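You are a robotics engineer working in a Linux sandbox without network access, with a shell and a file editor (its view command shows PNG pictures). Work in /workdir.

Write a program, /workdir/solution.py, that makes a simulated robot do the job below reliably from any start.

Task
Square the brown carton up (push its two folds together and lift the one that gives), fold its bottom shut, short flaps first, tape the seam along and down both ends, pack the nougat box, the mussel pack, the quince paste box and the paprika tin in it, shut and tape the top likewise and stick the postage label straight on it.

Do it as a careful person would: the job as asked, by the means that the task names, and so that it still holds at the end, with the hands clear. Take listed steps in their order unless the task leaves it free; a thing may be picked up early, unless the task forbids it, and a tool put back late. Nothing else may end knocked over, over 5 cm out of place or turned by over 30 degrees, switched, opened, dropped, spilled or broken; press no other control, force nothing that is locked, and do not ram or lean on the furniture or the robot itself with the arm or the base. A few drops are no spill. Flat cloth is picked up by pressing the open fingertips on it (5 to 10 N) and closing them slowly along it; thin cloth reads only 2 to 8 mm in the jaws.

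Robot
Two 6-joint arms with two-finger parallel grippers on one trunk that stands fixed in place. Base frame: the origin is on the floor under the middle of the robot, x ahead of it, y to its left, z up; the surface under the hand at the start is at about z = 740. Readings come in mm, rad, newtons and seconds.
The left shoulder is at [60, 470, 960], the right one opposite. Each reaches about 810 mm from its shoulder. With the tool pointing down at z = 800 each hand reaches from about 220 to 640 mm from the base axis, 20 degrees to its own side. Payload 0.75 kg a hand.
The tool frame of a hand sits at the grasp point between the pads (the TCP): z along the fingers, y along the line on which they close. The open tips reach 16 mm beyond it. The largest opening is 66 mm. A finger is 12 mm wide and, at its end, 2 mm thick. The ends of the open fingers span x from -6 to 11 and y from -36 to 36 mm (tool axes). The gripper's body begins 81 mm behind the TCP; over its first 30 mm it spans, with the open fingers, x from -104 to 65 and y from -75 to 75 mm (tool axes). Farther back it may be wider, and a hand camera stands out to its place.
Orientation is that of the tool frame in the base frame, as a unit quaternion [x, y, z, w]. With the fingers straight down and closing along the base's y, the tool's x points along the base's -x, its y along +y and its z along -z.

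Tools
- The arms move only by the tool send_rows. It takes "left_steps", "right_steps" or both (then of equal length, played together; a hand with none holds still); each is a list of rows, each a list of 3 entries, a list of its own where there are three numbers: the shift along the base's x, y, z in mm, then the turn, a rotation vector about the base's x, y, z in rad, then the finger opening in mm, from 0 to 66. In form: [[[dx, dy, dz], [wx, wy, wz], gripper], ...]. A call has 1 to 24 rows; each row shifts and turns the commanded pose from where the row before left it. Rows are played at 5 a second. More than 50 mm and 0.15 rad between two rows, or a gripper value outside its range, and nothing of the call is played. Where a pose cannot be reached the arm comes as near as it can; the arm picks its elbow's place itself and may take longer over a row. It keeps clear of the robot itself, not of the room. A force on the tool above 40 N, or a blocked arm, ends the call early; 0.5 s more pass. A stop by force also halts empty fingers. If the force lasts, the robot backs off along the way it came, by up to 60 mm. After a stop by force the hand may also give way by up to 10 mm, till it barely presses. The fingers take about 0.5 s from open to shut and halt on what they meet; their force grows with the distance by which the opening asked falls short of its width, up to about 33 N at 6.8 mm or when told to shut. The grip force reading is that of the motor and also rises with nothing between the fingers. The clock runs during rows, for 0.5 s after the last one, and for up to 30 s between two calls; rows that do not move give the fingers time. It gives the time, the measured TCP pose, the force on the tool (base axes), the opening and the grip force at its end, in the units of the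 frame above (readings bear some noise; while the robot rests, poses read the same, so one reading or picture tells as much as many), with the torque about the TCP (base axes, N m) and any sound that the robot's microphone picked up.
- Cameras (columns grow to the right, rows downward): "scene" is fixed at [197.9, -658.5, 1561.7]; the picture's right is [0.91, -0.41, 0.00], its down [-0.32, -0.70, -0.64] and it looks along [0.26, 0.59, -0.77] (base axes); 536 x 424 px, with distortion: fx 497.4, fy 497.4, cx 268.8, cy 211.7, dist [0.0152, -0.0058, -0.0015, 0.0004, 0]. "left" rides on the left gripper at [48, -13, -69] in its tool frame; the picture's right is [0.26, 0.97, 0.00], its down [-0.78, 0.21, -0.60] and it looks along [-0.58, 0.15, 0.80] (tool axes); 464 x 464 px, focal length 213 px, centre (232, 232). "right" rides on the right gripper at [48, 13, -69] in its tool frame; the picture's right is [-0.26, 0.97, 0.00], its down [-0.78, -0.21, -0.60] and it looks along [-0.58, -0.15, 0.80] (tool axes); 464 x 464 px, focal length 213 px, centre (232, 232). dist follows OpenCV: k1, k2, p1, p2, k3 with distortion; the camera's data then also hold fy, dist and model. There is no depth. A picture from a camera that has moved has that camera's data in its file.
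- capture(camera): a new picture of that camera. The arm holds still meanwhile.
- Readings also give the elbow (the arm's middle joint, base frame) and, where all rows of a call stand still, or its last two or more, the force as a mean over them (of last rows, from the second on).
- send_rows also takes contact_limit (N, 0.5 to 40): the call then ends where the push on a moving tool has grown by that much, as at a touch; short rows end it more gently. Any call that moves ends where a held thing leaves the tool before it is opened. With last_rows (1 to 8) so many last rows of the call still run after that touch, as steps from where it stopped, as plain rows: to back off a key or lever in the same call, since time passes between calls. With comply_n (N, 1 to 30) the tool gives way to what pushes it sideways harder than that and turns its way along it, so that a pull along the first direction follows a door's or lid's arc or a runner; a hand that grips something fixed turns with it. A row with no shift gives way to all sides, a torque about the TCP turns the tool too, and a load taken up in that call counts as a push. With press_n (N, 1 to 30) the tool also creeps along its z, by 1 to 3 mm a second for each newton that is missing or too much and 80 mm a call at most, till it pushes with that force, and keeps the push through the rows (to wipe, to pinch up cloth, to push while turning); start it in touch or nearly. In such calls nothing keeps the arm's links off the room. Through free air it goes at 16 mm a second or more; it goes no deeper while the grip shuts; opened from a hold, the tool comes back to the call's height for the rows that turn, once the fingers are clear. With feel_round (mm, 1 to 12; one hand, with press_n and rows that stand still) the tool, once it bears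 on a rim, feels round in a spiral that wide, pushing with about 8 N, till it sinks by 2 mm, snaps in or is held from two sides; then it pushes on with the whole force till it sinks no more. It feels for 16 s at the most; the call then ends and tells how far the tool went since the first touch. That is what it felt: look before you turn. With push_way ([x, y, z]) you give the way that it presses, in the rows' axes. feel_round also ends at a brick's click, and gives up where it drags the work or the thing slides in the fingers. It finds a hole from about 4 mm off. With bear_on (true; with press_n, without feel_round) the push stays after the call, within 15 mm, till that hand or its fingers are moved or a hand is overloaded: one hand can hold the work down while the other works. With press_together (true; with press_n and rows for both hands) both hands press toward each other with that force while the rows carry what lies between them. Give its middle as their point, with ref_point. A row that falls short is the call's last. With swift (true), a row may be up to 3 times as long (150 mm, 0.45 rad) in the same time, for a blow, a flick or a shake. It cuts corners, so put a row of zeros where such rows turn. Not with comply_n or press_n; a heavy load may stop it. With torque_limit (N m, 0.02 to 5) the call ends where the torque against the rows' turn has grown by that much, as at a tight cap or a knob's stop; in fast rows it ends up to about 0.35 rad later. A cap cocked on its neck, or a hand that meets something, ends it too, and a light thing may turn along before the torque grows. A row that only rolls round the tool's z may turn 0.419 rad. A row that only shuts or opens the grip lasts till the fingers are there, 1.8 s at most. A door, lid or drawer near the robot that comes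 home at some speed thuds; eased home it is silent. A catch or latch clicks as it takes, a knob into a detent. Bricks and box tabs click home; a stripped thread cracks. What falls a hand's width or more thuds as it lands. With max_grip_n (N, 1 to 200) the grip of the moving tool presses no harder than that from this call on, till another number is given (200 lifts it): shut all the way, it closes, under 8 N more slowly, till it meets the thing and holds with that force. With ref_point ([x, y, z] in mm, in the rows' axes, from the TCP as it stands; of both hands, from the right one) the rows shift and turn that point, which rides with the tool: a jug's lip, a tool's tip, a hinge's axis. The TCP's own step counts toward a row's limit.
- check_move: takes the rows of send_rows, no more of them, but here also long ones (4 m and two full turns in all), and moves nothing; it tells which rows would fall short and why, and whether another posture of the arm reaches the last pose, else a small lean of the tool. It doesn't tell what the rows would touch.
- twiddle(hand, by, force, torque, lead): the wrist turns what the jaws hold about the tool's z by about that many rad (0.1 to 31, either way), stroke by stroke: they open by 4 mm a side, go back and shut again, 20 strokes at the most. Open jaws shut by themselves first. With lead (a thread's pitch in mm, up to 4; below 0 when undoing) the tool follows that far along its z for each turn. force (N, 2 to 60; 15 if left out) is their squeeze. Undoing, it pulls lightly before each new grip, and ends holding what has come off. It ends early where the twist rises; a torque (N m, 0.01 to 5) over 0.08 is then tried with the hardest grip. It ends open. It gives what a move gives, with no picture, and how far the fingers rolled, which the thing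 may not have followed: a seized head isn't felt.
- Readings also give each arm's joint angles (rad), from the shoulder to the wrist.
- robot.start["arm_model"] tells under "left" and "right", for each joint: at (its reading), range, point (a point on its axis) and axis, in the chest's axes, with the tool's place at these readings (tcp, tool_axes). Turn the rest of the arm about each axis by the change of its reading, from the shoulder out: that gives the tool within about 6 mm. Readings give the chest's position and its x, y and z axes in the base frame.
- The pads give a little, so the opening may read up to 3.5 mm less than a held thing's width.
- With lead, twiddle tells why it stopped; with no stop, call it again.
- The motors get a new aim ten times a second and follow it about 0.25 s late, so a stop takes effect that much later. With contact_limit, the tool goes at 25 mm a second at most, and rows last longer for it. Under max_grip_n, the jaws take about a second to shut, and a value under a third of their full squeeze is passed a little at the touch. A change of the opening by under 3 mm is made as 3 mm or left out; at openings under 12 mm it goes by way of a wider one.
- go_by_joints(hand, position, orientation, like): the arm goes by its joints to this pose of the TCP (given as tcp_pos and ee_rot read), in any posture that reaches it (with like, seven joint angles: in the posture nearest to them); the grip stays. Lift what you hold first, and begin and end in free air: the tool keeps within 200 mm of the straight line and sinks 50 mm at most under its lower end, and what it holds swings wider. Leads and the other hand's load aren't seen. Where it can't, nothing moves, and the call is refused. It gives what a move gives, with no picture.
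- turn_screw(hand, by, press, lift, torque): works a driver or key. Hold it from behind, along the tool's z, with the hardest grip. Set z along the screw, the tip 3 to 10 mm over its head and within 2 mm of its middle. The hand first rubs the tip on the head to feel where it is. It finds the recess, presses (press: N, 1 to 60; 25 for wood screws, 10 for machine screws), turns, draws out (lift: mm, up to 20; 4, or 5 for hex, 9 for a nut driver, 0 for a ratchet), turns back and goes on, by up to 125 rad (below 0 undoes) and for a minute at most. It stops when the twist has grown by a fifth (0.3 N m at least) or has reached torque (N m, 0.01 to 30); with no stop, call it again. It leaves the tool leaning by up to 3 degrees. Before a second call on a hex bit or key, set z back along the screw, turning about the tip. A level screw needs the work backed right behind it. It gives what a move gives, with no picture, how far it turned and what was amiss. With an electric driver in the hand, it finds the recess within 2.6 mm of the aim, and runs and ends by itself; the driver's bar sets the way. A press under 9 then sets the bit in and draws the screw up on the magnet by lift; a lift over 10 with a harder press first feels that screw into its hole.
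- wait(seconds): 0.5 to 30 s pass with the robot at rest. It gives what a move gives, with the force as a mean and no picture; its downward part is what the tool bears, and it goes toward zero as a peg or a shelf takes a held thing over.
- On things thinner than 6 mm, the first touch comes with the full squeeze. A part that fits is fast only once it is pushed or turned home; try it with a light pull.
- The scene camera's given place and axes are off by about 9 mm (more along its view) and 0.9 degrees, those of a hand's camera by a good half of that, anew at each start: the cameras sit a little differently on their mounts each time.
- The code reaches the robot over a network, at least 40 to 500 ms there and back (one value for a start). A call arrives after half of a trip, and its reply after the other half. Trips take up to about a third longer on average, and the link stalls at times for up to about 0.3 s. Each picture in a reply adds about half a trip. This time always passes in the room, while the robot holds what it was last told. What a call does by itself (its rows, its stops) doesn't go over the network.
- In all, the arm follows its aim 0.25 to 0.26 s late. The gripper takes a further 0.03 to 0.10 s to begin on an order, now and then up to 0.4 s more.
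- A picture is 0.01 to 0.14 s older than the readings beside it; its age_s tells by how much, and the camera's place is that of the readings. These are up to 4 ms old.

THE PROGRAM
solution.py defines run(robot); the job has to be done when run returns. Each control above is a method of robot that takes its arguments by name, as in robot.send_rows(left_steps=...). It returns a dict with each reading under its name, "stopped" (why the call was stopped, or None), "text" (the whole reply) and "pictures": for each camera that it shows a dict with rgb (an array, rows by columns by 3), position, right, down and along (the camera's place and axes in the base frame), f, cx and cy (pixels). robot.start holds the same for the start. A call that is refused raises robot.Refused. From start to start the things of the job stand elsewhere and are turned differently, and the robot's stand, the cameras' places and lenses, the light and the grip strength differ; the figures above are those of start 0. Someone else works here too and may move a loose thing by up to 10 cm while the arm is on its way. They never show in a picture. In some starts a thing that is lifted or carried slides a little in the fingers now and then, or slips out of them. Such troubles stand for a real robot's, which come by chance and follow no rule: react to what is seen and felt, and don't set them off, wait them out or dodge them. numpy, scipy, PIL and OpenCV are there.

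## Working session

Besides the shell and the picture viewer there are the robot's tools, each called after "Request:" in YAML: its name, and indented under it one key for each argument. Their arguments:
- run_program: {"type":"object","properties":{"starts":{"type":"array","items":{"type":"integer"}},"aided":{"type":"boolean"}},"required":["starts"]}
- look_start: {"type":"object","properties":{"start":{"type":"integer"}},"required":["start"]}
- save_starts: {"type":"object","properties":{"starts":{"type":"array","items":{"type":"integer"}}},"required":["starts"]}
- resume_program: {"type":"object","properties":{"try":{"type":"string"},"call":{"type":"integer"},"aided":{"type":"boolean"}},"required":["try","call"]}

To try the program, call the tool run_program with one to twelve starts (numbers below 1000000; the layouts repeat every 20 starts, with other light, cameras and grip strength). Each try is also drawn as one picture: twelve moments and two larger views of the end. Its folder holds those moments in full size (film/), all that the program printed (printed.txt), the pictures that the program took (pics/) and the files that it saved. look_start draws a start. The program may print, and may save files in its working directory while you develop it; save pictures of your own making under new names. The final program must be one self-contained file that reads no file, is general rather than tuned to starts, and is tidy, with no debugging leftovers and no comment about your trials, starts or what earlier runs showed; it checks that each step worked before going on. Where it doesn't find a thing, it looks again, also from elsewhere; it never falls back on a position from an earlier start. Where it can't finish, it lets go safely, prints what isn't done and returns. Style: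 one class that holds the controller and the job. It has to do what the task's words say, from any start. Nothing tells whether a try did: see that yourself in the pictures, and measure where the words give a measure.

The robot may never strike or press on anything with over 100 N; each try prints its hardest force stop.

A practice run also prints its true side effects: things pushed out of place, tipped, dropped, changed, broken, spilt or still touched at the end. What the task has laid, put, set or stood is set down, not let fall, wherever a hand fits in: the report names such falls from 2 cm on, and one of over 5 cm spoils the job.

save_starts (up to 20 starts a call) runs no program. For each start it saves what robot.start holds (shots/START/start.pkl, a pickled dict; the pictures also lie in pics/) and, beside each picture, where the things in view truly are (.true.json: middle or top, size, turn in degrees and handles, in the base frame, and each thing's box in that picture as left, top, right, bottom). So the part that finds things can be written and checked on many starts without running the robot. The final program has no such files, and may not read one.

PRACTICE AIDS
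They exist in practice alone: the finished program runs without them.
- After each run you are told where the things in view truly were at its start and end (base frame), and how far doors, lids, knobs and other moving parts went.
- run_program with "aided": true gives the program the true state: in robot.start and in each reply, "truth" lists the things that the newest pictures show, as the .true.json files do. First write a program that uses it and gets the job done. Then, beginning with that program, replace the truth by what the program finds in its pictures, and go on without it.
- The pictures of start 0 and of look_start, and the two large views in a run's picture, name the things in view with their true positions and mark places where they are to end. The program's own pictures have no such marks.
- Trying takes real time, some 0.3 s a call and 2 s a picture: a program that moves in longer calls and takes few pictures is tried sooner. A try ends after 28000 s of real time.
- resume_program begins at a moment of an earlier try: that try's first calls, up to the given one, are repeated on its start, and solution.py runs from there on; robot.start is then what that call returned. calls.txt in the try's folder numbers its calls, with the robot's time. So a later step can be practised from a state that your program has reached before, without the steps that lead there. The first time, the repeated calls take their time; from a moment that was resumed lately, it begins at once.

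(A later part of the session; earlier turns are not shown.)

```bash
cd /workdir; cat src/35_handling.py src/40_places.py src/50_square.py
```

```text
    # ------------------------------------------------------------------ taking things and letting go
    # A stroke that takes a thing begins: over it, close to it, at it, lifted a little, lifted clear.

    def approach(self, name, plan):
        """Brings a hand close to a thing, with a last look on the way; gives the stroke that plan made for it."""
        for _ in range(4):
            stroke = plan()
            self.begin(stroke, busy=self.pushing())
            moved = self.spot(name, [self.snapshot(stroke.hand)])
            if moved is None:
                self.find_again(name)
            elif moved < 15:
                stroke, before = plan(), stroke
                if stroke.hand == before.hand and np.abs(stroke.q[0] - before.q[0]).max() < 0.6:
                    self.trace([stroke], [1])
                    self.settle(stroke.hand, tolerance=1.5)
                    return stroke
        raise RuntimeError(f"the {name} cannot be got at")

    def set_about(self, *strokes):
        """Takes hands to the starts of strokes at the carton, and makes sure that it has stayed where it was."""
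        self.begin(*strokes)
        self.settle(*(stroke.hand for stroke in strokes))
        self.check_carton([self.snapshot(camera) for camera in CAMERAS])

    def pinch_flap(self):
        self.set_grip("right", 0, max_grip_n=200)
        if not 0.8 < self.gap("right") < 8:
            self.set_grip("right", 36)
            raise RuntimeError("the flap was missed")

    def grasp(self, name, stroke, width, force, balls):
        """Goes on to a thing, grips it and lifts it."""
        hand = stroke.hand
        self.trace([stroke], [2], 10)
        if norm(self.pose(hand)[0] - stroke.pos[2]) > 9:
            raise RuntimeError(f"the fingers did not get round the {name}")
        self.settle(hand)
        self.set_grip(hand, 0, 5, max_grip_n=force)
        if abs(self.gap(hand) - width) > 4.5:
            self.set_grip(hand, stroke.opening)
            raise RuntimeError(f"the {name} was missed")
        self.held[hand], self.load[hand] = name, balls
        self.homes.setdefault(name, (stroke, self.things[name]))
        self.world = {key: b for key, b in self.world.items() if not key.startswith(name)}
        self.trace([stroke], [3], 6)
        self.trace([stroke], [4], 15)

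    def let_go(self, hand, opening):
        self.homes.pop(self.held[hand])
        self.set_grip(hand, opening, 4)
        self.unload(hand)

    def unload(self, hand):
        self.load[hand], self.point[hand] = np.zeros((0, 4)), TIP
        return self.held.pop(hand)

    def put_back(self, hand):
        """Sets what a hand holds down where it was taken from."""
        name = self.held[hand]
        stroke, thing = self.homes[name]
        self.travel(hand, stroke.q[4], pace=0.7)
        self.trace([stroke], [3])
        self.settle(hand)
        self.glide({hand: [(stroke.pos[2] - 3 * Z, stroke.rot[2])]}, 6)
        self.let_go(hand, stroke.opening)
        self.note(name, thing.shape, thing.place)
        self.trace([stroke], [1, 0])

    def withdraw(self, hand):
        """Stops a hand pushing or pinching, and backs it off by the freest way."""
        if self.push[hand].any():
            self.press({hand: np.zeros(3)}, 2)
        if hand not in self.held:
            self.point[hand] = TIP
        if hand not in self.held and self.gap(hand) > 1.5 and self.grip[hand] < OPEN:
            self.set_grip(hand, min(self.gap(hand) + 25, OPEN))
        pos, rot = self.goal(hand)
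        if self.clearance(hand, self.joints(hand)) > 30:
            return
        back = -rot[:, 2]
        ways = unit(np.array([Z, back, Z + back, Z + 2 * back * [1, 1, 0], 3 * Z + back]))
        q = inverse(hand, pos + ways[:, None] * np.linspace(5, 70, 14)[:, None], np.broadcast_to(rot, (5, 14, 3, 3)),
                    self.aim[hand][4] + self.offset[hand][4] < 0)
        room = self.clearance(hand, np.nan_to_num(q))
        merit = np.where(np.isnan(q).any((1, 2)), -np.inf, (room + 4 * np.minimum(room, 0)).mean(-1) + 6 * ways[:, 2])
        self.shift(hand, 70 * ways[np.argmax(merit)], step=15)

    def free_hands(self):
        """Gets both hands clear and empty; gives the names of things that have slipped from them."""
        lost = [self.unload(hand) for hand in list(self.held) if self.held[hand] != "label" and self.gap(hand) < 10]
        for step in (self.withdraw, self.withdraw, self.put_back):
            for hand in ("right", "left"):
                if step == self.withdraw or hand in self.held:
                    with suppress(*self.troubles):
                        step(hand)
        return lost

    def attempt(self, step, *arguments):
        """Tries a step; where it fails, frees the hands and looks how things stand."""
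        before, readings = self.carton, self.now
        try:
            step(*arguments)
        except self.troubles as trouble:
            print(f"{step.__name__}: {trouble}")
            if self.now is readings:
                return
            for name in self.free_hands():
                self.find_again(name, np.mean([self.tip(hand) for hand in SIDE], 0))
            self.see_anyhow(before)
    # ------------------------------------------------------------------ finding room for the carton

    def room_for(self, points):
        """How far sets of points stay from the other things, and from hanging too far over the table's edge."""
        room = np.where(points[..., 2] < self.table + 15, points[..., 0] - self.table_edge + 40, 100)
        for name, b in self.world.items():
            if not name.startswith(("carton", "table")):
                room = np.minimum(room, box_distance(b, points))
        return room.min(-1)

    def strain(self, plan, carton):
        """How hard it would be to carry out a plan with the carton there."""
        room = self.room_for(carton_points(carton))
        self.imagine(carton)
        try:
            return sum(stroke.strain for stroke in plan(carton)) + 0.2 * max(25 - room, 0) if room > -3 else np.inf
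        except RuntimeError:
            return np.inf
        finally:
            self.imagine(self.carton)

    def best_place(self, plan, usual, spread):
        """The carton at the place (x, y, yaw) that suits a plan best, here or about the usual one, and the strain there."""
        points = carton_points(put_at(self.carton, 0, 0, 0))
        here = vec(*self.carton.pos[:2], usual[2] + wrap(heading(self.carton.rot[:, 0]) - usual[2], 180))
        best, least, spread = here, self.strain(plan, self.carton), vec(*spread)
        for turn_of_search in range(12):
            wide = np.isinf(least) or not turn_of_search
            places = self.rng.normal(size=(900, 3)) * spread * np.linspace(0, 1, 900)[:, None] ** 0.25
            places += np.array([usual, usual, here] * 300) if wide else best
            room = self.room_for(placed(points, np.insert(places, 2, 0, axis=1)))
            for place in places[room > 3][:40 if wide else 16]:
                strain = self.strain(plan, put_at(self.carton, *place))
                if strain < least:
                    best, least = place, strain
            spread = spread * (1 if np.isinf(least) else 0.6)
            if spread[1] < 8:
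                break
        if np.isinf(least):
            raise RuntimeError("there is no room to work on the carton")
        return best, least

    def bring(self, plan, move, usual, spread=(35, 60, 10), slack=2.5):
        """Moves the carton until it stands well for a plan."""
        place, least = self.best_place(plan, usual, spread)
        for attempt in range(7):
            if self.strain(plan, self.carton) < least + slack + attempt:
                return
            self.attempt(move, put_at(self.carton, *place))

    def reach_toward(self, plan, target):
        """Plans to move the carton to a target, or else as near as it can go; gives where to, and the strokes."""
        def to_go(carton):
            return norm(carton.pos - target.pos) + 150 * norm(rotvec(carton.rot @ target.rot.T))

        def room(carton):
            return min(self.room_for(carton_points(on_the_way(self.carton, carton, part))) for part in (0.25, 0.5, 0.75, 1))

        stops = [on_the_way(self.carton, target, part) for part in (1, 0.75, 0.5, 0.3)]
        stops += [put_at(stop, *vec(*stop.pos[:2], heading(stop.rot[:, 0])) + self.rng.normal(size=3) * (25, 25, 5))
                  for stop in stops * 12]
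        least = min(room(self.carton), 2) - 2
        for there in sorted(stops, key=to_go):
            if to_go(there) < 0.85 * to_go(self.carton) and room(there) > least:
                with suppress(RuntimeError):
                    return there, plan(self.carton, there)
        raise RuntimeError("the carton cannot be moved there")

    def plan_drag(self, carton, target, hands=SIDE):
        """A fingertip of each hand presses on top of the carton; the right one alone can shift it, but not turn it."""
        strokes, tops = [], [top_spots(on_the_way(carton, target, part)) for part in (0, 0, 0, 0.5, 1, 1)]
        off = tops[0] - tops[0].mean(0)
        cost = (norm(off).max() - norm(off)) / 60 if len(hands) > 1 else norm(off)
        for hand in hands:
            rot, tilt, _, _ = tool_options([5, 18, 28, 37, 46], heading(carton.pos - shoulder(hand)) + np.arange(-80, 81, 20))
            i, k = grid(np.arange(len(rot)), np.arange(len(off)))
            pos = np.stack([touching(top[k] + z * Z, Z, rot[i]) for top, z in zip(tops, (50, 8, 0, 0, 0, 60))], 1)
            strokes.append(self.choose(hand, pos, rot[i, None], tilt[i] / 15 + cost[k], 15, opening=0,
                                       touch=("table", "carton", "board"), beside=strokes and strokes[0]))
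            taken = off[k[strokes[-1].index]]
            cost = np.where(norm(off - taken) > 100, norm(off + taken) / 50, np.inf)
        return strokes

    def drag(self, target):
        """Slides the flat or the shut carton over the table under the fingertips."""
        try:
            there, strokes = self.reach_toward(self.plan_drag, target)
        except RuntimeError:
            there, strokes = self.reach_toward(lambda *ends: self.plan_drag(*ends, ["right"]),
                                               changed(target, rot=self.carton.rot))
        hands = [stroke.hand for stroke in strokes]
        self.set_about(*strokes)
        self.trace(strokes, [1])
        self.settle(*hands)
        self.trace(strokes, [2], 3, pushes=dict.fromkeys(hands, -(11 if self.inside else 5) * Z))
        self.trace(strokes, [3, 4], 8)
        self.believe(there)
        self.press(dict.fromkeys(hands, np.zeros(3)), 2)
        self.trace(strokes, [5])
        if there.angle < 20:
            self.see_anyhow(there)
        else:
            self.see_carton()

    def plan_carry(self, carton, target):
        end, poses, costs = upper_end(carton), [], []
        side, skew, roll = grid([-40, -20, 0, 20, 40], [-45, -30, -15, 0, 15, 30, 45], [0, 180])
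        for index in (FRONT, BACK):
            path = []
            for part, lift, back in ((0, 0, 40), (0, 0, 0), (0, 6, 0), (0.33, 6, 0), (0.67, 6, 0), (1, 6, 0), (1, 0, 0),
                                     (1, 0, 45)):
                f = flap(on_the_way(carton, target, part), end, index)
                rot = astride(f, skew, roll)
                pos = f.hinge + f.way * (FLAP - 12) + f.out * BOARD / 2 + np.outer(side, f.along)
                path.append((pos + lift * Z - back * rot[..., 2], rot))
            poses.append(stacked(path))
            costs.append(crowding("right", *path[1], carton) + np.abs(skew) / 30 + np.abs(side) / 30)
        pos, rot = map(np.concatenate, zip(*poses))
        return self.choose("right", pos, rot, np.concatenate(costs), opening=36, ignore=("carton",))

    def carry(self, target):
        """Moves the open carton by one of its long flaps."""
        there, stroke = self.reach_toward(self.plan_carry, target)
        self.set_about(stroke)
        self.trace([stroke], [1], 15)
        self.pinch_flap()
        self.trace([stroke], range(2, 7), 15)
        self.believe(there)
        self.set_grip("right", 36)
        self.trace([stroke], [7])
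        self.see_carton(loose=[upper_end(there)], shear=10 * (there.flaps[BOTTOM].max() < 60))
    # ------------------------------------------------------------------ squaring the carton up

    def plan_open(self, flat):
        """The left tips stop one fold and later its wall; a tip of the right hand pushes the other fold and lifts it."""
        along, across, _ = flat.rot.T
        fold = flat.pos * [1, 1, 0] + self.table * Z - ((LENGTH + WIDTH) / 2 + 10) * along
        tilt, aside, side, roll = grid([21, 25, 29], np.arange(-40, 41, 10), [-36, -18, 0, 18, 36], [0, 180])
        rot, raised = (frame(np.outer(np.tan(np.radians(lean)), along) + np.outer(np.tan(np.radians(aside)), across) - Z,
                             x=along) @ spin(Z, roll) for lean in (tilt, tilt * 0 + 33))
        left_side = np.outer(side, across)
        low = touching(fold + left_side, -along, rot) + touching(np.zeros(3), Z, rot) + rot @ TIP
        early, late, right_side, roll = grid([12, 18, 24], [25, 35, 45], [-36, 0, 36], [0, 180])
        left, right, cost = [], [], 0.0

        def pad(ahead, height, part):
            tool = frame(tilted(early + part * (late - early), heading(-along)), y=along)
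            point = fold + ahead * along + np.outer(right_side, across) + height * Z
            right.append((point - tool @ (TIP + OPEN / 2 * Y), tool @ spin(Z, roll)))

        for ahead, height in ((377, 45), (377, 0), (352, 0)):
            left.append((low + height * Z, rot))
            pad(ahead, height, 0)
        for angle, push, climb in ((13, 3, 0), (35, 3, 0), (55, 6, 0), (70, 6, 22), (85, 6, 42), (100, 6, 58), (85, 3, 58),
                                   (70, 0, 58), (52, -4, 58)):
            carton = self.opened(flat, angle)
            w = wall(carton, LEFT)
            point = w.middle + left_side + BOARD * w.out + (WIDTH / 2 - climb) * w.along
            left.append((touching(point, w.out, raised), raised) if climb else (low, rot))
            cost = np.maximum(cost, crowding("left", *left[-1], carton))
            way = vec(LENGTH + WIDTH * np.cos(np.radians(angle)), WIDTH * np.sin(np.radians(angle)))
            pad(*(way - push * unit(way) - (0, 5)), np.clip((angle - 14) / 50, 0, 1))
        left.append((left[-1][0] + 70 * Z - 30 * along, raised))
        pad(LENGTH + 135, 185, 1)
        cost = cost + np.abs(tilt - 25) / 4 + np.abs(aside) / 15 + np.abs(side) / 30
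        limits = dict(want=12, least=0, touch=("table", "board"), ignore=("carton",))
        return [self.choose("left", *stacked(left), cost, opening=0, **limits),
                self.choose("right", *stacked(right), np.abs(early - 18) / 6 + np.abs(late - 35) / 15 + np.abs(right_side) / 30,
                            **limits)]

    def opened(self, flat, angle=54.0):
        """The carton as it should lie once it is opened."""
        back = 10 + WIDTH / 2 * (1 - np.cos(np.radians(angle)))
        return set_on(changed(flat, pos=flat.pos - back * flat.rot[:, 0], angle=angle), self.table)

    def buckle(self, strokes, along):
        """Squeezes the folds together and lifts one; tells whether the carton gave. If not, the hands go back."""
        def squeeze(force):
            return {hand: -force * SIDE[hand] * along for hand in SIDE}

        def span():
            return norm(self.tip("left") - self.tip("right"))

        self.trace(strokes, [2], 4)
        self.press(squeeze(6))
        flat = span()
        self.trace(strokes, [3], 6, pushes=squeeze(12))
        if (self.goal("right")[0] - self.pose("right")[0]) @ along > 8:
            strokes[1].pos[:, 2] -= 1.5  # the tip went over the fold
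        else:
            self.press(squeeze(21), 6)
            self.trace(strokes, [4], 7, pushes=squeeze(5))
            if span() < flat - 8:
                return True
        self.trace(strokes, [2], 10, pushes=squeeze(0))
        return False

    def open_up(self):
        flat, strokes = self.carton, self.plan_open(self.carton)
        (left, right), along = strokes, flat.rot[:, 0]
        self.set_about(*strokes)
        self.point["right"] = TIP + OPEN / 2 * Y * np.sign(along @ right.rot[1] @ Y)
        self.glide({s.hand: [(s.pos[1] + 10 * Z, s.rot[1]), (s.pos[1] - 6 * Z, s.rot[1])] for s in strokes}, 7)
        for stroke in strokes:
            stroke.pos[:, 2] += self.pose(stroke.hand)[0][2] - stroke.pos[1, 2]
        for higher in (8.5, -2, 4, -5.5):
            right.pos[:, 2] += higher
            self.trace(strokes, [1])
            if self.buckle(strokes, along):
                break
        else:
            self.trace(strokes, [1, 0])
            raise RuntimeError("the carton did not open")
        self.trace(strokes, [5], 7, pushes=dict.fromkeys(SIDE, np.zeros(3)))
        self.trace(strokes, range(6, 9), 7)
        self.call("wait", seconds=3)
        self.trace(strokes, range(9, 12), 7)
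        self.believe(self.opened(flat))
        self.trace(strokes, [12])
        self.point["right"] = TIP
        self.see_carton(shear=30)

    def plan_stand(self, lying, target):
        """The right hand lifts the upper flap of the near end until the carton stands on its far end."""
        along = lying.rot[:, 0]
        far = flap(target, TOP, FRONT)
        pivot = far.hinge + FLAP * far.way
        side, skew, bend, roll = grid([-60, -30, 0, 30], np.arange(-75, 76, 15), [0, 10, 20, 30], [0, 180])
        start = turned(target, spin(along, 90), pivot)

        def pinch(carton, bend):
            f = flap(carton, BOTTOM, BACK, 0)
            rot = spin(f.along, bend)
            return (f.hinge + rot @ (f.way * (FLAP - 10) + f.out * BOARD / 2) + np.outer(side, f.along),
                    rot @ astride(f, skew, roll))

        pos, rot = pinch(lying, 0 * bend)[0], pinch(lying, bend)[1]
        path = [(pos - 45 * rot[..., 2], rot), (pos, rot), pinch(lying, bend)]
        for angle in (15, 30, 45, 60, 75, 90):
            carton = turned(target, spin(along, 90 - angle), pivot)
            carton.pos = carton.pos + (lying.pos - start.pos) * max(1 - angle / 60, 0) + 10 * Z * (angle < 60)
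            path.append(pinch(carton, bend * max(1 - angle / 45, 0)))
        path.append((path[-1][0] - 45 * path[-1][1][..., 2], path[-1][1]))
        cost = crowding("right", *path[1], lying) + crowding("right", *path[-2], target)
        cost += bend / 12 + np.abs(skew) / 50 + np.abs(side + 15) / 50
        return [self.choose("right", *stacked(path), cost, opening=44, ignore=("carton",))]

    def stood(self, lying):
        carton = set_on(turned(lying, spin(lying.rot[:, 0], -90)), self.table)
        return changed(carton, pos=carton.pos + X * (np.clip(carton.pos[0], self.table_edge + 120, 420) - carton.pos[0]))

    def stand_up(self):
        target = self.stood(self.carton)
        stroke, = self.plan_stand(self.carton, target)
        self.set_about(stroke)
        self.trace([stroke], [1], 15)
        self.trace([stroke], [2], 5, grips={"right": 14})
        self.pinch_flap()
        self.trace([stroke], range(3, 9), 15)
        self.believe(target)
        self.set_grip("right", 36)
        self.trace([stroke], [9])
        self.see_carton(shear=30)

    def plan_bend(self, carton):
        """The right hand holds the back wall by its flap while the left one pushes the folds well past square."""
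        angles = [carton.angle] * 2 + list(np.linspace(carton.angle, 150, 7)[1:]) + [115, 90, 72, 72]
        side, skew, roll = grid([-40, -20, 0, 20], [-30, -15, 0, 15, 30, 45], [0, 180])
        tilt, aside, left_roll = grid([40, 50, 60], [-30, -15, 0, 15, 30], [0, 180])
        right, left, right_cost, left_cost = [], [], 0.0, 0.0
        for j, angle in enumerate(angles):
            there, off = changed(carton, angle=angle), 45 * (j in (0, len(angles) - 1))
            f = flap(there, BOTTOM, BACK, 0)
            rot = astride(f, skew, roll)
            right.append((f.hinge + f.way * (FLAP - 16) + f.out * BOARD / 2 + np.outer(side, f.along)
                          - off * rot[..., 2], rot))
            f = flap(there, BOTTOM, LEFT, 0)
            rot = frame(tilted(tilt, heading(carton.rot[:, 0] - f.out) + aside), x=-Z) @ spin(Z, left_roll)
            point = f.hinge + 35 * f.way + 36 * f.along + f.out * (BOARD + 10 * (j < 2 or j > 9)) + off * (Z + 0.4 * f.out)
            left.append((touching(point, f.out, rot), rot))
            if j in (1, 4, 7):
                right_cost = np.maximum(right_cost, crowding("right", *right[-1], there))
                left_cost = np.maximum(left_cost, crowding("left", *left[-1], there))
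        right = self.choose("right", *stacked(right), right_cost + np.abs(skew - 10) / 30 + np.abs(side + 20) / 40,
                            opening=36, ignore=("carton",))
        left = self.choose("left", *stacked(left), left_cost + np.abs(tilt - 50) / 15 + np.abs(aside) / 30,
                           opening=0, ignore=("carton",), beside=right)
        return [right, left]

    def bend_square(self):
        strokes = self.plan_bend(self.carton)
        self.set_about(*strokes)
        self.trace(strokes, [1], 15)
        self.pinch_flap()
        self.trace(strokes, range(2, 8), 8)
        self.call("wait", seconds=5)
        self.trace(strokes, range(8, 11), 10)
        self.believe(changed(self.carton, angle=76.0))
        self.set_grip("right", 36)
        self.trace(strokes, [11])
        self.see_carton(shear=20, loose=[BOTTOM])

    def square_up(self):
        def whole_plan(flat):
            lying = self.opened(flat)
            return self.plan_open(flat) + self.plan_stand(lying, self.stood(lying))

        for _ in range(12):
            if self.carton.angle < 20 and self.carton.rot[2, 2] > 0.9:
                self.bring(whole_plan, self.drag, (420, -230, -75), (45, 70, 20))
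                self.attempt(self.open_up)
            elif self.carton.rot[2, 1] > -0.9:
                self.attempt(self.stand_up)
            elif self.carton.angle < 68:
                self.bring(self.plan_bend, self.carry, (*self.carton.pos[:2], heading(self.carton.rot[:, 0])))
                self.attempt(self.bend_square)
            else:
                return
        raise RuntimeError("the carton does not stand square")
```

```bash
cd /workdir; cat src/60_shut.py src/90_job.py
```

```text
    # ------------------------------------------------------------------ shutting and taping an end

    def plan_crease(self, carton, index):
        """One finger sweeps a short flap in; then both pinch it against its wall, so that it stays down."""
        end = upper_end(carton)
        upright, start = flap(carton, end, index, 0), min(carton.flaps[end, index], 50)
        axis = np.cross(upright.way, -upright.out)
        side, skew, late_skew, roll = grid([-15, 0, 15], [-20, 0, 20], [-30, -15, 0, 15, 30], [0, 180])
        path, gaps = [], []

        def add(point, tilt, gap, skew, flank=0):
            rot, normal = spin(axis, tilt) @ astride(upright, skew, roll), spin(axis, tilt) @ upright.out
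            across = gap / 2 + 0.37 * flank + 2 * (flank > 0)
            path.append((point + np.outer(side, upright.along) + across * normal - (TIP[2] - flank) * rot[..., 2], rot))
            gaps.append(gap)

        for more, least, above, outside in ((0, -90, 45, 6), (0, -90, 10, 6), (10, 12, -8, 0), (20, 30, -8, 0),
                                            (22, 48, -6, 0), (24, 60, -4, 0)):
            f = flap(carton, end, index, max(start + more, least))
            add(f.hinge + BOARD * f.out + FLAP * f.way + above * Z + outside * upright.out, 42, OPEN, skew, 22)
        for angle, tilt, part, spare in ((75, 28, 0, 30), (90, 10, 0.3, 30), (105, -8, 0.7, 30), (122, -20, 1, 12),
                                         (137, -25, 1, 3), (152 if end == BOTTOM else 148, -25, 1, 0)):
            f = flap(carton, end, index, angle)
            point = f.hinge + BOARD * f.out + (50 if angle < 100 else 46) * f.way
            gap = ((upright.hinge - point) @ upright.out + BOARD + spare) / np.cos(np.radians(tilt))
            add(point - 3 * Z * (angle < 110), tilt, min(OPEN, gap), skew + part * (late_skew - skew))
        for above, tilt in ((-5, -15), (25, -8), (85, -8)):
            add(upright.hinge - 40 * upright.out + above * Z, tilt, OPEN, late_skew)
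        pos, rot = stacked(path)
        stroke = self.choose("right", pos, rot, (np.abs(skew) + np.abs(late_skew)) / 20 + np.abs(side) / 30, 14, -5,
                             opening=55, ignore=(f"carton flap {end}{index}",), touch=("carton wall",))
        return changed(stroke, gaps=gaps, opening=OPEN)

    def knead(self, stroke, mark):
        """Goes on to a waypoint while the fingers close on a flap that slides between them."""
        for _ in range(3):
            try:
                self.trace([stroke], [mark], 8, grips={"right": stroke.gaps[mark]})
                return
            except RuntimeError as stop:
                if "left the tool" not in str(stop):
                    raise

    def crease(self, index):
        stroke, end = self.plan_crease(self.carton, index), upper_end(self.carton)
        self.set_about(stroke)
        self.trace([stroke], [1])
        self.settle("right")
        self.trace([stroke], range(2, 9), 8)
        for j in (9, 10, 11):
            self.knead(stroke, j)
        self.call("wait", seconds=4)
        self.trace([stroke], [12], 10, grips={"right": OPEN})
        self.trace([stroke], [13, 14])
        before = self.carton
        self.see_carton(changed(folded(before, end, {index: 88}), angle=88.0), loose=[end], shear=10 * (before.flaps[BOTTOM].max() < 60))

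    def plan_fold(self, carton):
        """Both hands lay the long flaps down together; the left one then goes on to hold them at the seam."""
        end, (top, ahead, left), strokes = upper_end(carton), lid(carton), []
        for hand, tilts, turns, best in (("left", [45, 52, 60, 68], [0, 15, 30], 60), ("right", [35, 45, 55], [-30, -15, 0], 45)):
            index, inward = long_sides(carton)[hand], heading(SIDE[hand] * left)
            rot, tilt, azimuth, _ = tool_options(tilts, inward + vec(*turns))
            start = min(carton.flaps[end, index], 60)
            pos = [on_flap(flap(carton, end, index, angle), 1, rot) - 4 * Z * (angle == 90)
                   for angle in np.r_[start - 20, start - 20, np.linspace(start, 90, 10)]]
            pos[0] = pos[0] - 50 * rot[..., 2] + 20 * Z
            if hand == "left":
                pos.append(pos[-1] + 13 * Z)
                pos += [touching(top - 50 * ahead + aside * left + above * Z, Z, rot)
                        for aside, above in ((-18, 11), (-18, 0), (-18, 17), (52, 17), (52, 0), (80, 60))]
            else:
                pos.append(pos[-1] + 90 * Z - 40 * left)
            strokes.append(self.choose(hand, np.stack(pos, 1), rot[:, None], np.abs(tilt - best) / 10 + np.abs(azimuth - inward) / 40,
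                                       12, 0, opening=0, ignore=(f"carton flap {end}",), touch=("carton wall",)))
        return strokes

    def fold_and_hold(self):
        """Shuts the long flaps and leaves the left hand bearing on them; gives that hand's stroke."""
        end, (left, right) = upper_end(self.carton), self.plan_fold(self.carton)
        self.set_about(right, left)
        self.trace([left, right], [1], 20)
        self.trace([left, right], range(2, 12), 10, pushes=dict.fromkeys(SIDE, -3 * Z))
        self.press({"right": -16 * Z})
        self.trace([left], [12, 13, 14], 10)
        self.press({"left": -ANCHOR * Z, "right": np.zeros(3)})
        self.believe(changed(folded(self.carton, end, dict.fromkeys(range(4), 90)), angle=90.0))
        self.trace([right], [12])
        carton = self.see_carton(loose={end} - self.taped, hands=["right"])
        if carton.flaps[end, [FRONT, BACK]].min() < 72:
            raise RuntimeError("the long flaps did not shut")
        self.believe(folded(carton, end, dict.fromkeys(range(4), 90)))
        return left

    def plan_gun(self):
        place = self.things["gun"].place
        aside, veer, nod = grid(np.arange(-8, 9, 2), [-15, 0, 15], [-15, 0, 15])
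        path = [(placed(GUN_GRIP, place) + vec(*off),
                 spin(Z, place[3] + aside + part * veer) @ spin(Y, part * nod) @ gun_hold())
                for off, part in (((-10, 0, 100), 1), ((-3, 0, 40), 0), ((0, 0, 0), 0), ((0, 0, 20), 0), ((0, 0, 120), 1))]
        return self.choose("right", *stacked(path), np.abs(aside) / 1.5 + (np.abs(veer) + np.abs(nod)) / 15, least=-20,
                           opening=60, touch=("gun", "board of gun"))

    def take_gun(self):
        self.grasp("gun", self.approach("gun", self.plan_gun), 22, 200, gun_load())
        self.point["right"] = (ROLLER - GUN_GRIP) @ gun_hold()

    def plan_tape(self, carton):
        marks = [(HALF_LONG + 40, 40, 0), (HALF_LONG + 30, -58, 0), (HALF_LONG + 12, 0, 0), (30, 12, 15), (-10, 12, 28),
                 (-40, 12, 42), (-70, 12, 50), (-HALF_LONG, 12, 58), (-HALF_LONG - 24, -55, 58), (-HALF_LONG - 12, -55, 46),
                 (-HALF_LONG - 35, -50, 35)]
        pos, rot = (np.array([column]) for column in zip(*(gun_pose(carton, *mark) for mark in marks)))
        load, self.load["right"] = self.load["right"], gun_load()
        try:
            return self.choose("right", pos, rot, least=-5, opening=22, ignore=("carton", "gun"))
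        finally:
            self.load["right"] = load

    def roll_to(self, *marks, step=8.0, push=None):
        """Moves the gun's roller through marks along the seam, above the lid and of lean; gives what was heard."""
        self.heard = ""
        self.glide({"right": [gun_pose(self.carton, *mark) for mark in marks]}, step,
                   pushes=None if push is None else {"right": -push * Z})
        return self.heard

    def meet_wall(self, way, height, lean):
        """Brings the roller to an end wall until tape is heard coming off; gives where along the seam that is."""
        for off in range(14, -20, -4):
            if "rip" in self.roll_to((way * (HALF_LONG + off), height, lean)):
                break
        self.roll_to((way * (HALF_LONG + off - 4), height, lean))
        return way * (HALF_LONG + off - 4)

    def lay_tape(self, holding):
        """Rolls the tape up the far wall, along the seam and down the near wall, and cuts it there."""
        edge, down = HALF_LONG, -56
        self.begin(self.plan_tape(self.carton), busy=("left",))
        self.roll_to((edge + 30, down, 0), step=20)
        self.settle("right")
        wall_at = self.meet_wall(1, down, 0)
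        self.roll_to((wall_at, -2, 0), (edge + 14, 6, 0), (edge + 12, 20, 2), (edge, 26, 4), (edge - 10, 22, 5))
        self.roll_to((edge - 10, 9, 5), step=4, push=6)
        if "rip" in self.roll_to((30, 9, 15), step=12):
            self.taped.add(upper_end(self.carton))
        self.press({"left": np.zeros(3)}, 2)
        self.trace([holding], [15, 16, 17], 12)
        self.press({"left": -ANCHOR * Z}, 3)
        self.roll_to((-10, 9, 28), (-40, 9, 42), (8 - edge, 9, 58), step=12, push=5)
        self.roll_to((4 - edge, 16, 58), push=0)
        self.roll_to((-edge - 14, 18, 58), (-edge - 24, 4, 58), (-edge - 22, -14, 58))
        wall_at = self.meet_wall(-1, -14, 58)
        for deeper in (0, 4, 8):
            self.roll_to((wall_at + deeper, down, 58))
            if "snap" in self.roll_to(*[(wall_at + deeper, down, lean) for lean in (54, 50, 46, 43, 39, 35)]):
                break
        self.roll_to((-edge - 35, -50, 38))
        self.press({"left": np.zeros(3)}, 2)
        self.trace([holding], [18])
        self.shift("right", vec(-10, 0, 110))

    def tape_cover(self):
        """The shares of the seam's halves and of the tops of the end walls that show tape."""
        top, ahead, left = lid(self.carton)
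        shares = []
        for way in (1, -1):
            view = self.peek("right", top + way * HALF_LONG * ahead, heading(way * ahead - 0.7 * left), 40, 200)
            for line in (top + np.outer(way * np.linspace(5, HALF_LONG - 8, 8), ahead),
                         top + way * HALF_LONG * ahead - np.outer(np.linspace(16, 34, 4), Z)):
                pixels = project(view, line + np.outer([-6, 0, 6, -58, 58], left)[:, None])
                known, warmth = sample(view.clear, pixels) > 0.99, sample(view.tone, pixels)[..., 2]
                card = np.median(warmth[3:][known[3:]]) if known[3:].any() else COLOURS["card"][0][2]
                shares.append((warmth[:3][known[:3]] > card + 0.15).mean() if known[:3].any() else 1.0)
        return shares

    def seal(self):
        holding = self.fold_and_hold()
        for tries_left in (2, 1, 0):
            try:
                self.take_gun()
                break
            except RuntimeError:
                if not tries_left or not self.push["left"].any():
                    raise
                self.withdraw("right")
        self.lay_tape(holding)
        self.put_back("right")
        self.see_carton()
        if min(self.tape_cover()) < 0.6:
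            raise RuntimeError("the tape does not reach down both ends")
        self.sealed.add(upper_end(self.carton))

    def shut(self, end):
        """Folds an end shut, short flaps first, and tapes it."""
        def whole_plan(carton):
            down = folded(changed(carton, angle=90.0), end, {LEFT: 88, RIGHT: 88})
            self.imagine(down)
            strokes = [self.plan_tape(down), *self.plan_fold(down)]
            strokes += [self.plan_crease(folded(down, end, {index: 0}), index) for index in (RIGHT, LEFT)]
            shut = folded(down, end, dict.fromkeys(range(4), 90))
            if end == BOTTOM:
                return strokes + self.plan_turn(shut)
            return strokes + [Record(strain=min(self.strain(lambda k: [self.plan_label(k)], shut), 12) / 2)]

        self.bring(whole_plan, self.carry, (375, -165, -20))
        for _ in range(10):
            flaps = self.carton.flaps[end]
            begun = flaps[[FRONT, BACK]].max() > 25
            if self.strain(whole_plan, self.carton) == np.inf:
                self.bring(whole_plan, self.drag if begun else self.carry, (375, -165, -20))
            elif not begun and flaps[[RIGHT, LEFT]].min() < 78:
                self.attempt(self.crease, RIGHT if flaps[RIGHT] < 78 else LEFT)
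            else:
                self.attempt(self.seal)
            if end in self.sealed:
                return
        raise RuntimeError("the end is not shut and taped")

    # ------------------------------------------------------------------ turning the carton over

    def plan_turn(self, carton):
        """The hands squeeze the long walls; the right one rolls the carton over about the left one's tip."""
        across = carton.rot[:, 2] * np.sign(carton.rot[1, 2])
        ahead, first = np.cross(across, Z), 0 if carton.rot[2, 1] < -0.7 else 90
        ways = [-1, 1] if first == 0 else [np.sign(np.cross(carton.rot[:, 1], Z) @ across)]
        middle = carton.pos + 8 * carton.rot[:, 1]
        marks = [(middle + 60 * Z, 30, first), (middle, 12, first), (middle, 0, first)]
        for angle in range(first, 181, 15):
            rolled = set_on(turned(carton, spin(across, ways[0] * (angle - first))), self.table + 12)
            height = max((rolled.pos + 8 * rolled.rot[:, 1])[2], self.table + 138 * (angle == 90))
            marks.append((middle * [1, 1, 0] + height * Z, 0, angle))
        low = marks[-1][0] - 13 * Z
        marks += [(low, 0, 180), (low + 8 * Z, 14, 180), (low + 60 * Z, 40, 180)]
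        rot, tilt, azimuth, _ = tool_options([35, 45, 55, 65], heading(-across) + vec(-15, 0, 15, 30))
        pos = np.stack([touching(centre + (HALF_WIDE + off) * across, across, rot) for centre, off, _ in marks], 1)
        left = self.choose("left", pos, rot[:, None], np.abs(tilt - 55) / 10 + np.abs(azimuth - heading(-across)) / 30,
                           opening=0, ignore=("carton",))
        early, late, aside, way, roll = grid([15, 25, 35], [25, 35, 45], [-20, 0, 20], ways, [0, 180])
        path = []
        for centre, off, angle in marks:
            tips = spin(across, way * angle) @ ahead
            dip = np.tan(np.radians((early if angle < 90 else late) * abs(np.cos(np.radians(angle)))))
            fingers = across - np.outer(dip, Z) + np.outer(np.tan(np.radians(aside * np.sin(np.radians(angle)))), ahead)
            rot = frame(fingers - tips * (fingers * tips).sum(-1, keepdims=True), y=tips) @ spin(Z, roll)
            path.append((touching(centre - (HALF_WIDE + off) * across, -across, rot, OPEN), rot))
        pos, rot = stacked(path)
        right = self.choose("right", pos, rot, (early + late + np.abs(aside)) / 20, ignore=("carton",))
        return [left, changed(right, axis=across * way[right.index], angle=180 - first)]

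    def roll_over(self):
        start, strokes = self.carton, self.plan_turn(self.carton)
        across, last = start.rot[:, 2] * np.sign(start.rot[1, 2]), len(strokes[0].pos) - 1
        self.set_about(*strokes)
        self.trace(strokes, [1])
        self.settle(*SIDE)
        self.trace(strokes, [2], 5)
        self.press({hand: 18 * SIDE[hand] * across for hand in SIDE})
        for stroke in strokes:
            stroke.pos += across * ((self.pose(stroke.hand)[0] - self.goal(stroke.hand)[0]) @ across)
        for j in range(3, last - 1):
            self.trace(strokes, [j], 12)
            if sum(SIDE[h] * (self.pose(h)[0] - self.goal(h)[0]) @ across for h in SIDE) > 22:
                self.press({hand: np.zeros(3) for hand in SIDE})
                self.glide({h: [(self.goal(h)[0] - 30 * SIDE[h] * across, self.goal(h)[1])] for h in SIDE})
                raise RuntimeError("the carton slid from the hands")
        self.believe(set_on(turned(start, spin(strokes[1].axis, strokes[1].angle)), self.table))
        self.press({hand: np.zeros(3) for hand in SIDE})
        self.trace(strokes, [last - 1, last])
        self.see_carton(loose=[TOP])

    def turn_over(self):
        for _ in range(5):
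            if self.carton.rot[2, 1] > 0.9:
                return
            if self.strain(self.plan_turn, self.carton) == np.inf:
                self.bring(self.plan_turn, self.drag, (375, -165, -10))
            self.attempt(self.roll_over)
        raise RuntimeError("the carton does not stand on its bottom")
    # ------------------------------------------------------------------ the job

    def steps(self):
        return {"looking over the table": self.survey,
                "squaring the carton up": self.square_up,
                "shutting and taping its bottom": lambda: self.shut(BOTTOM),
                "turning it over": self.turn_over,
                "packing it": self.pack,
                "shutting and taping its top": lambda: self.shut(TOP),
                "sticking the label on": self.stick_label}

    def work(self):
        steps = self.steps()
        try:
            for name in list(steps):
                steps[name]()
                del steps[name]
        except self.troubles as trouble:
            print(f"Stopped, as {trouble}. Not done: {', '.join(steps)}.")
        self.free_hands()
        for hand in SIDE:
            with suppress(*self.troubles):
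                self.rest(hand)


def run(robot):
    Packer(robot).work()
```

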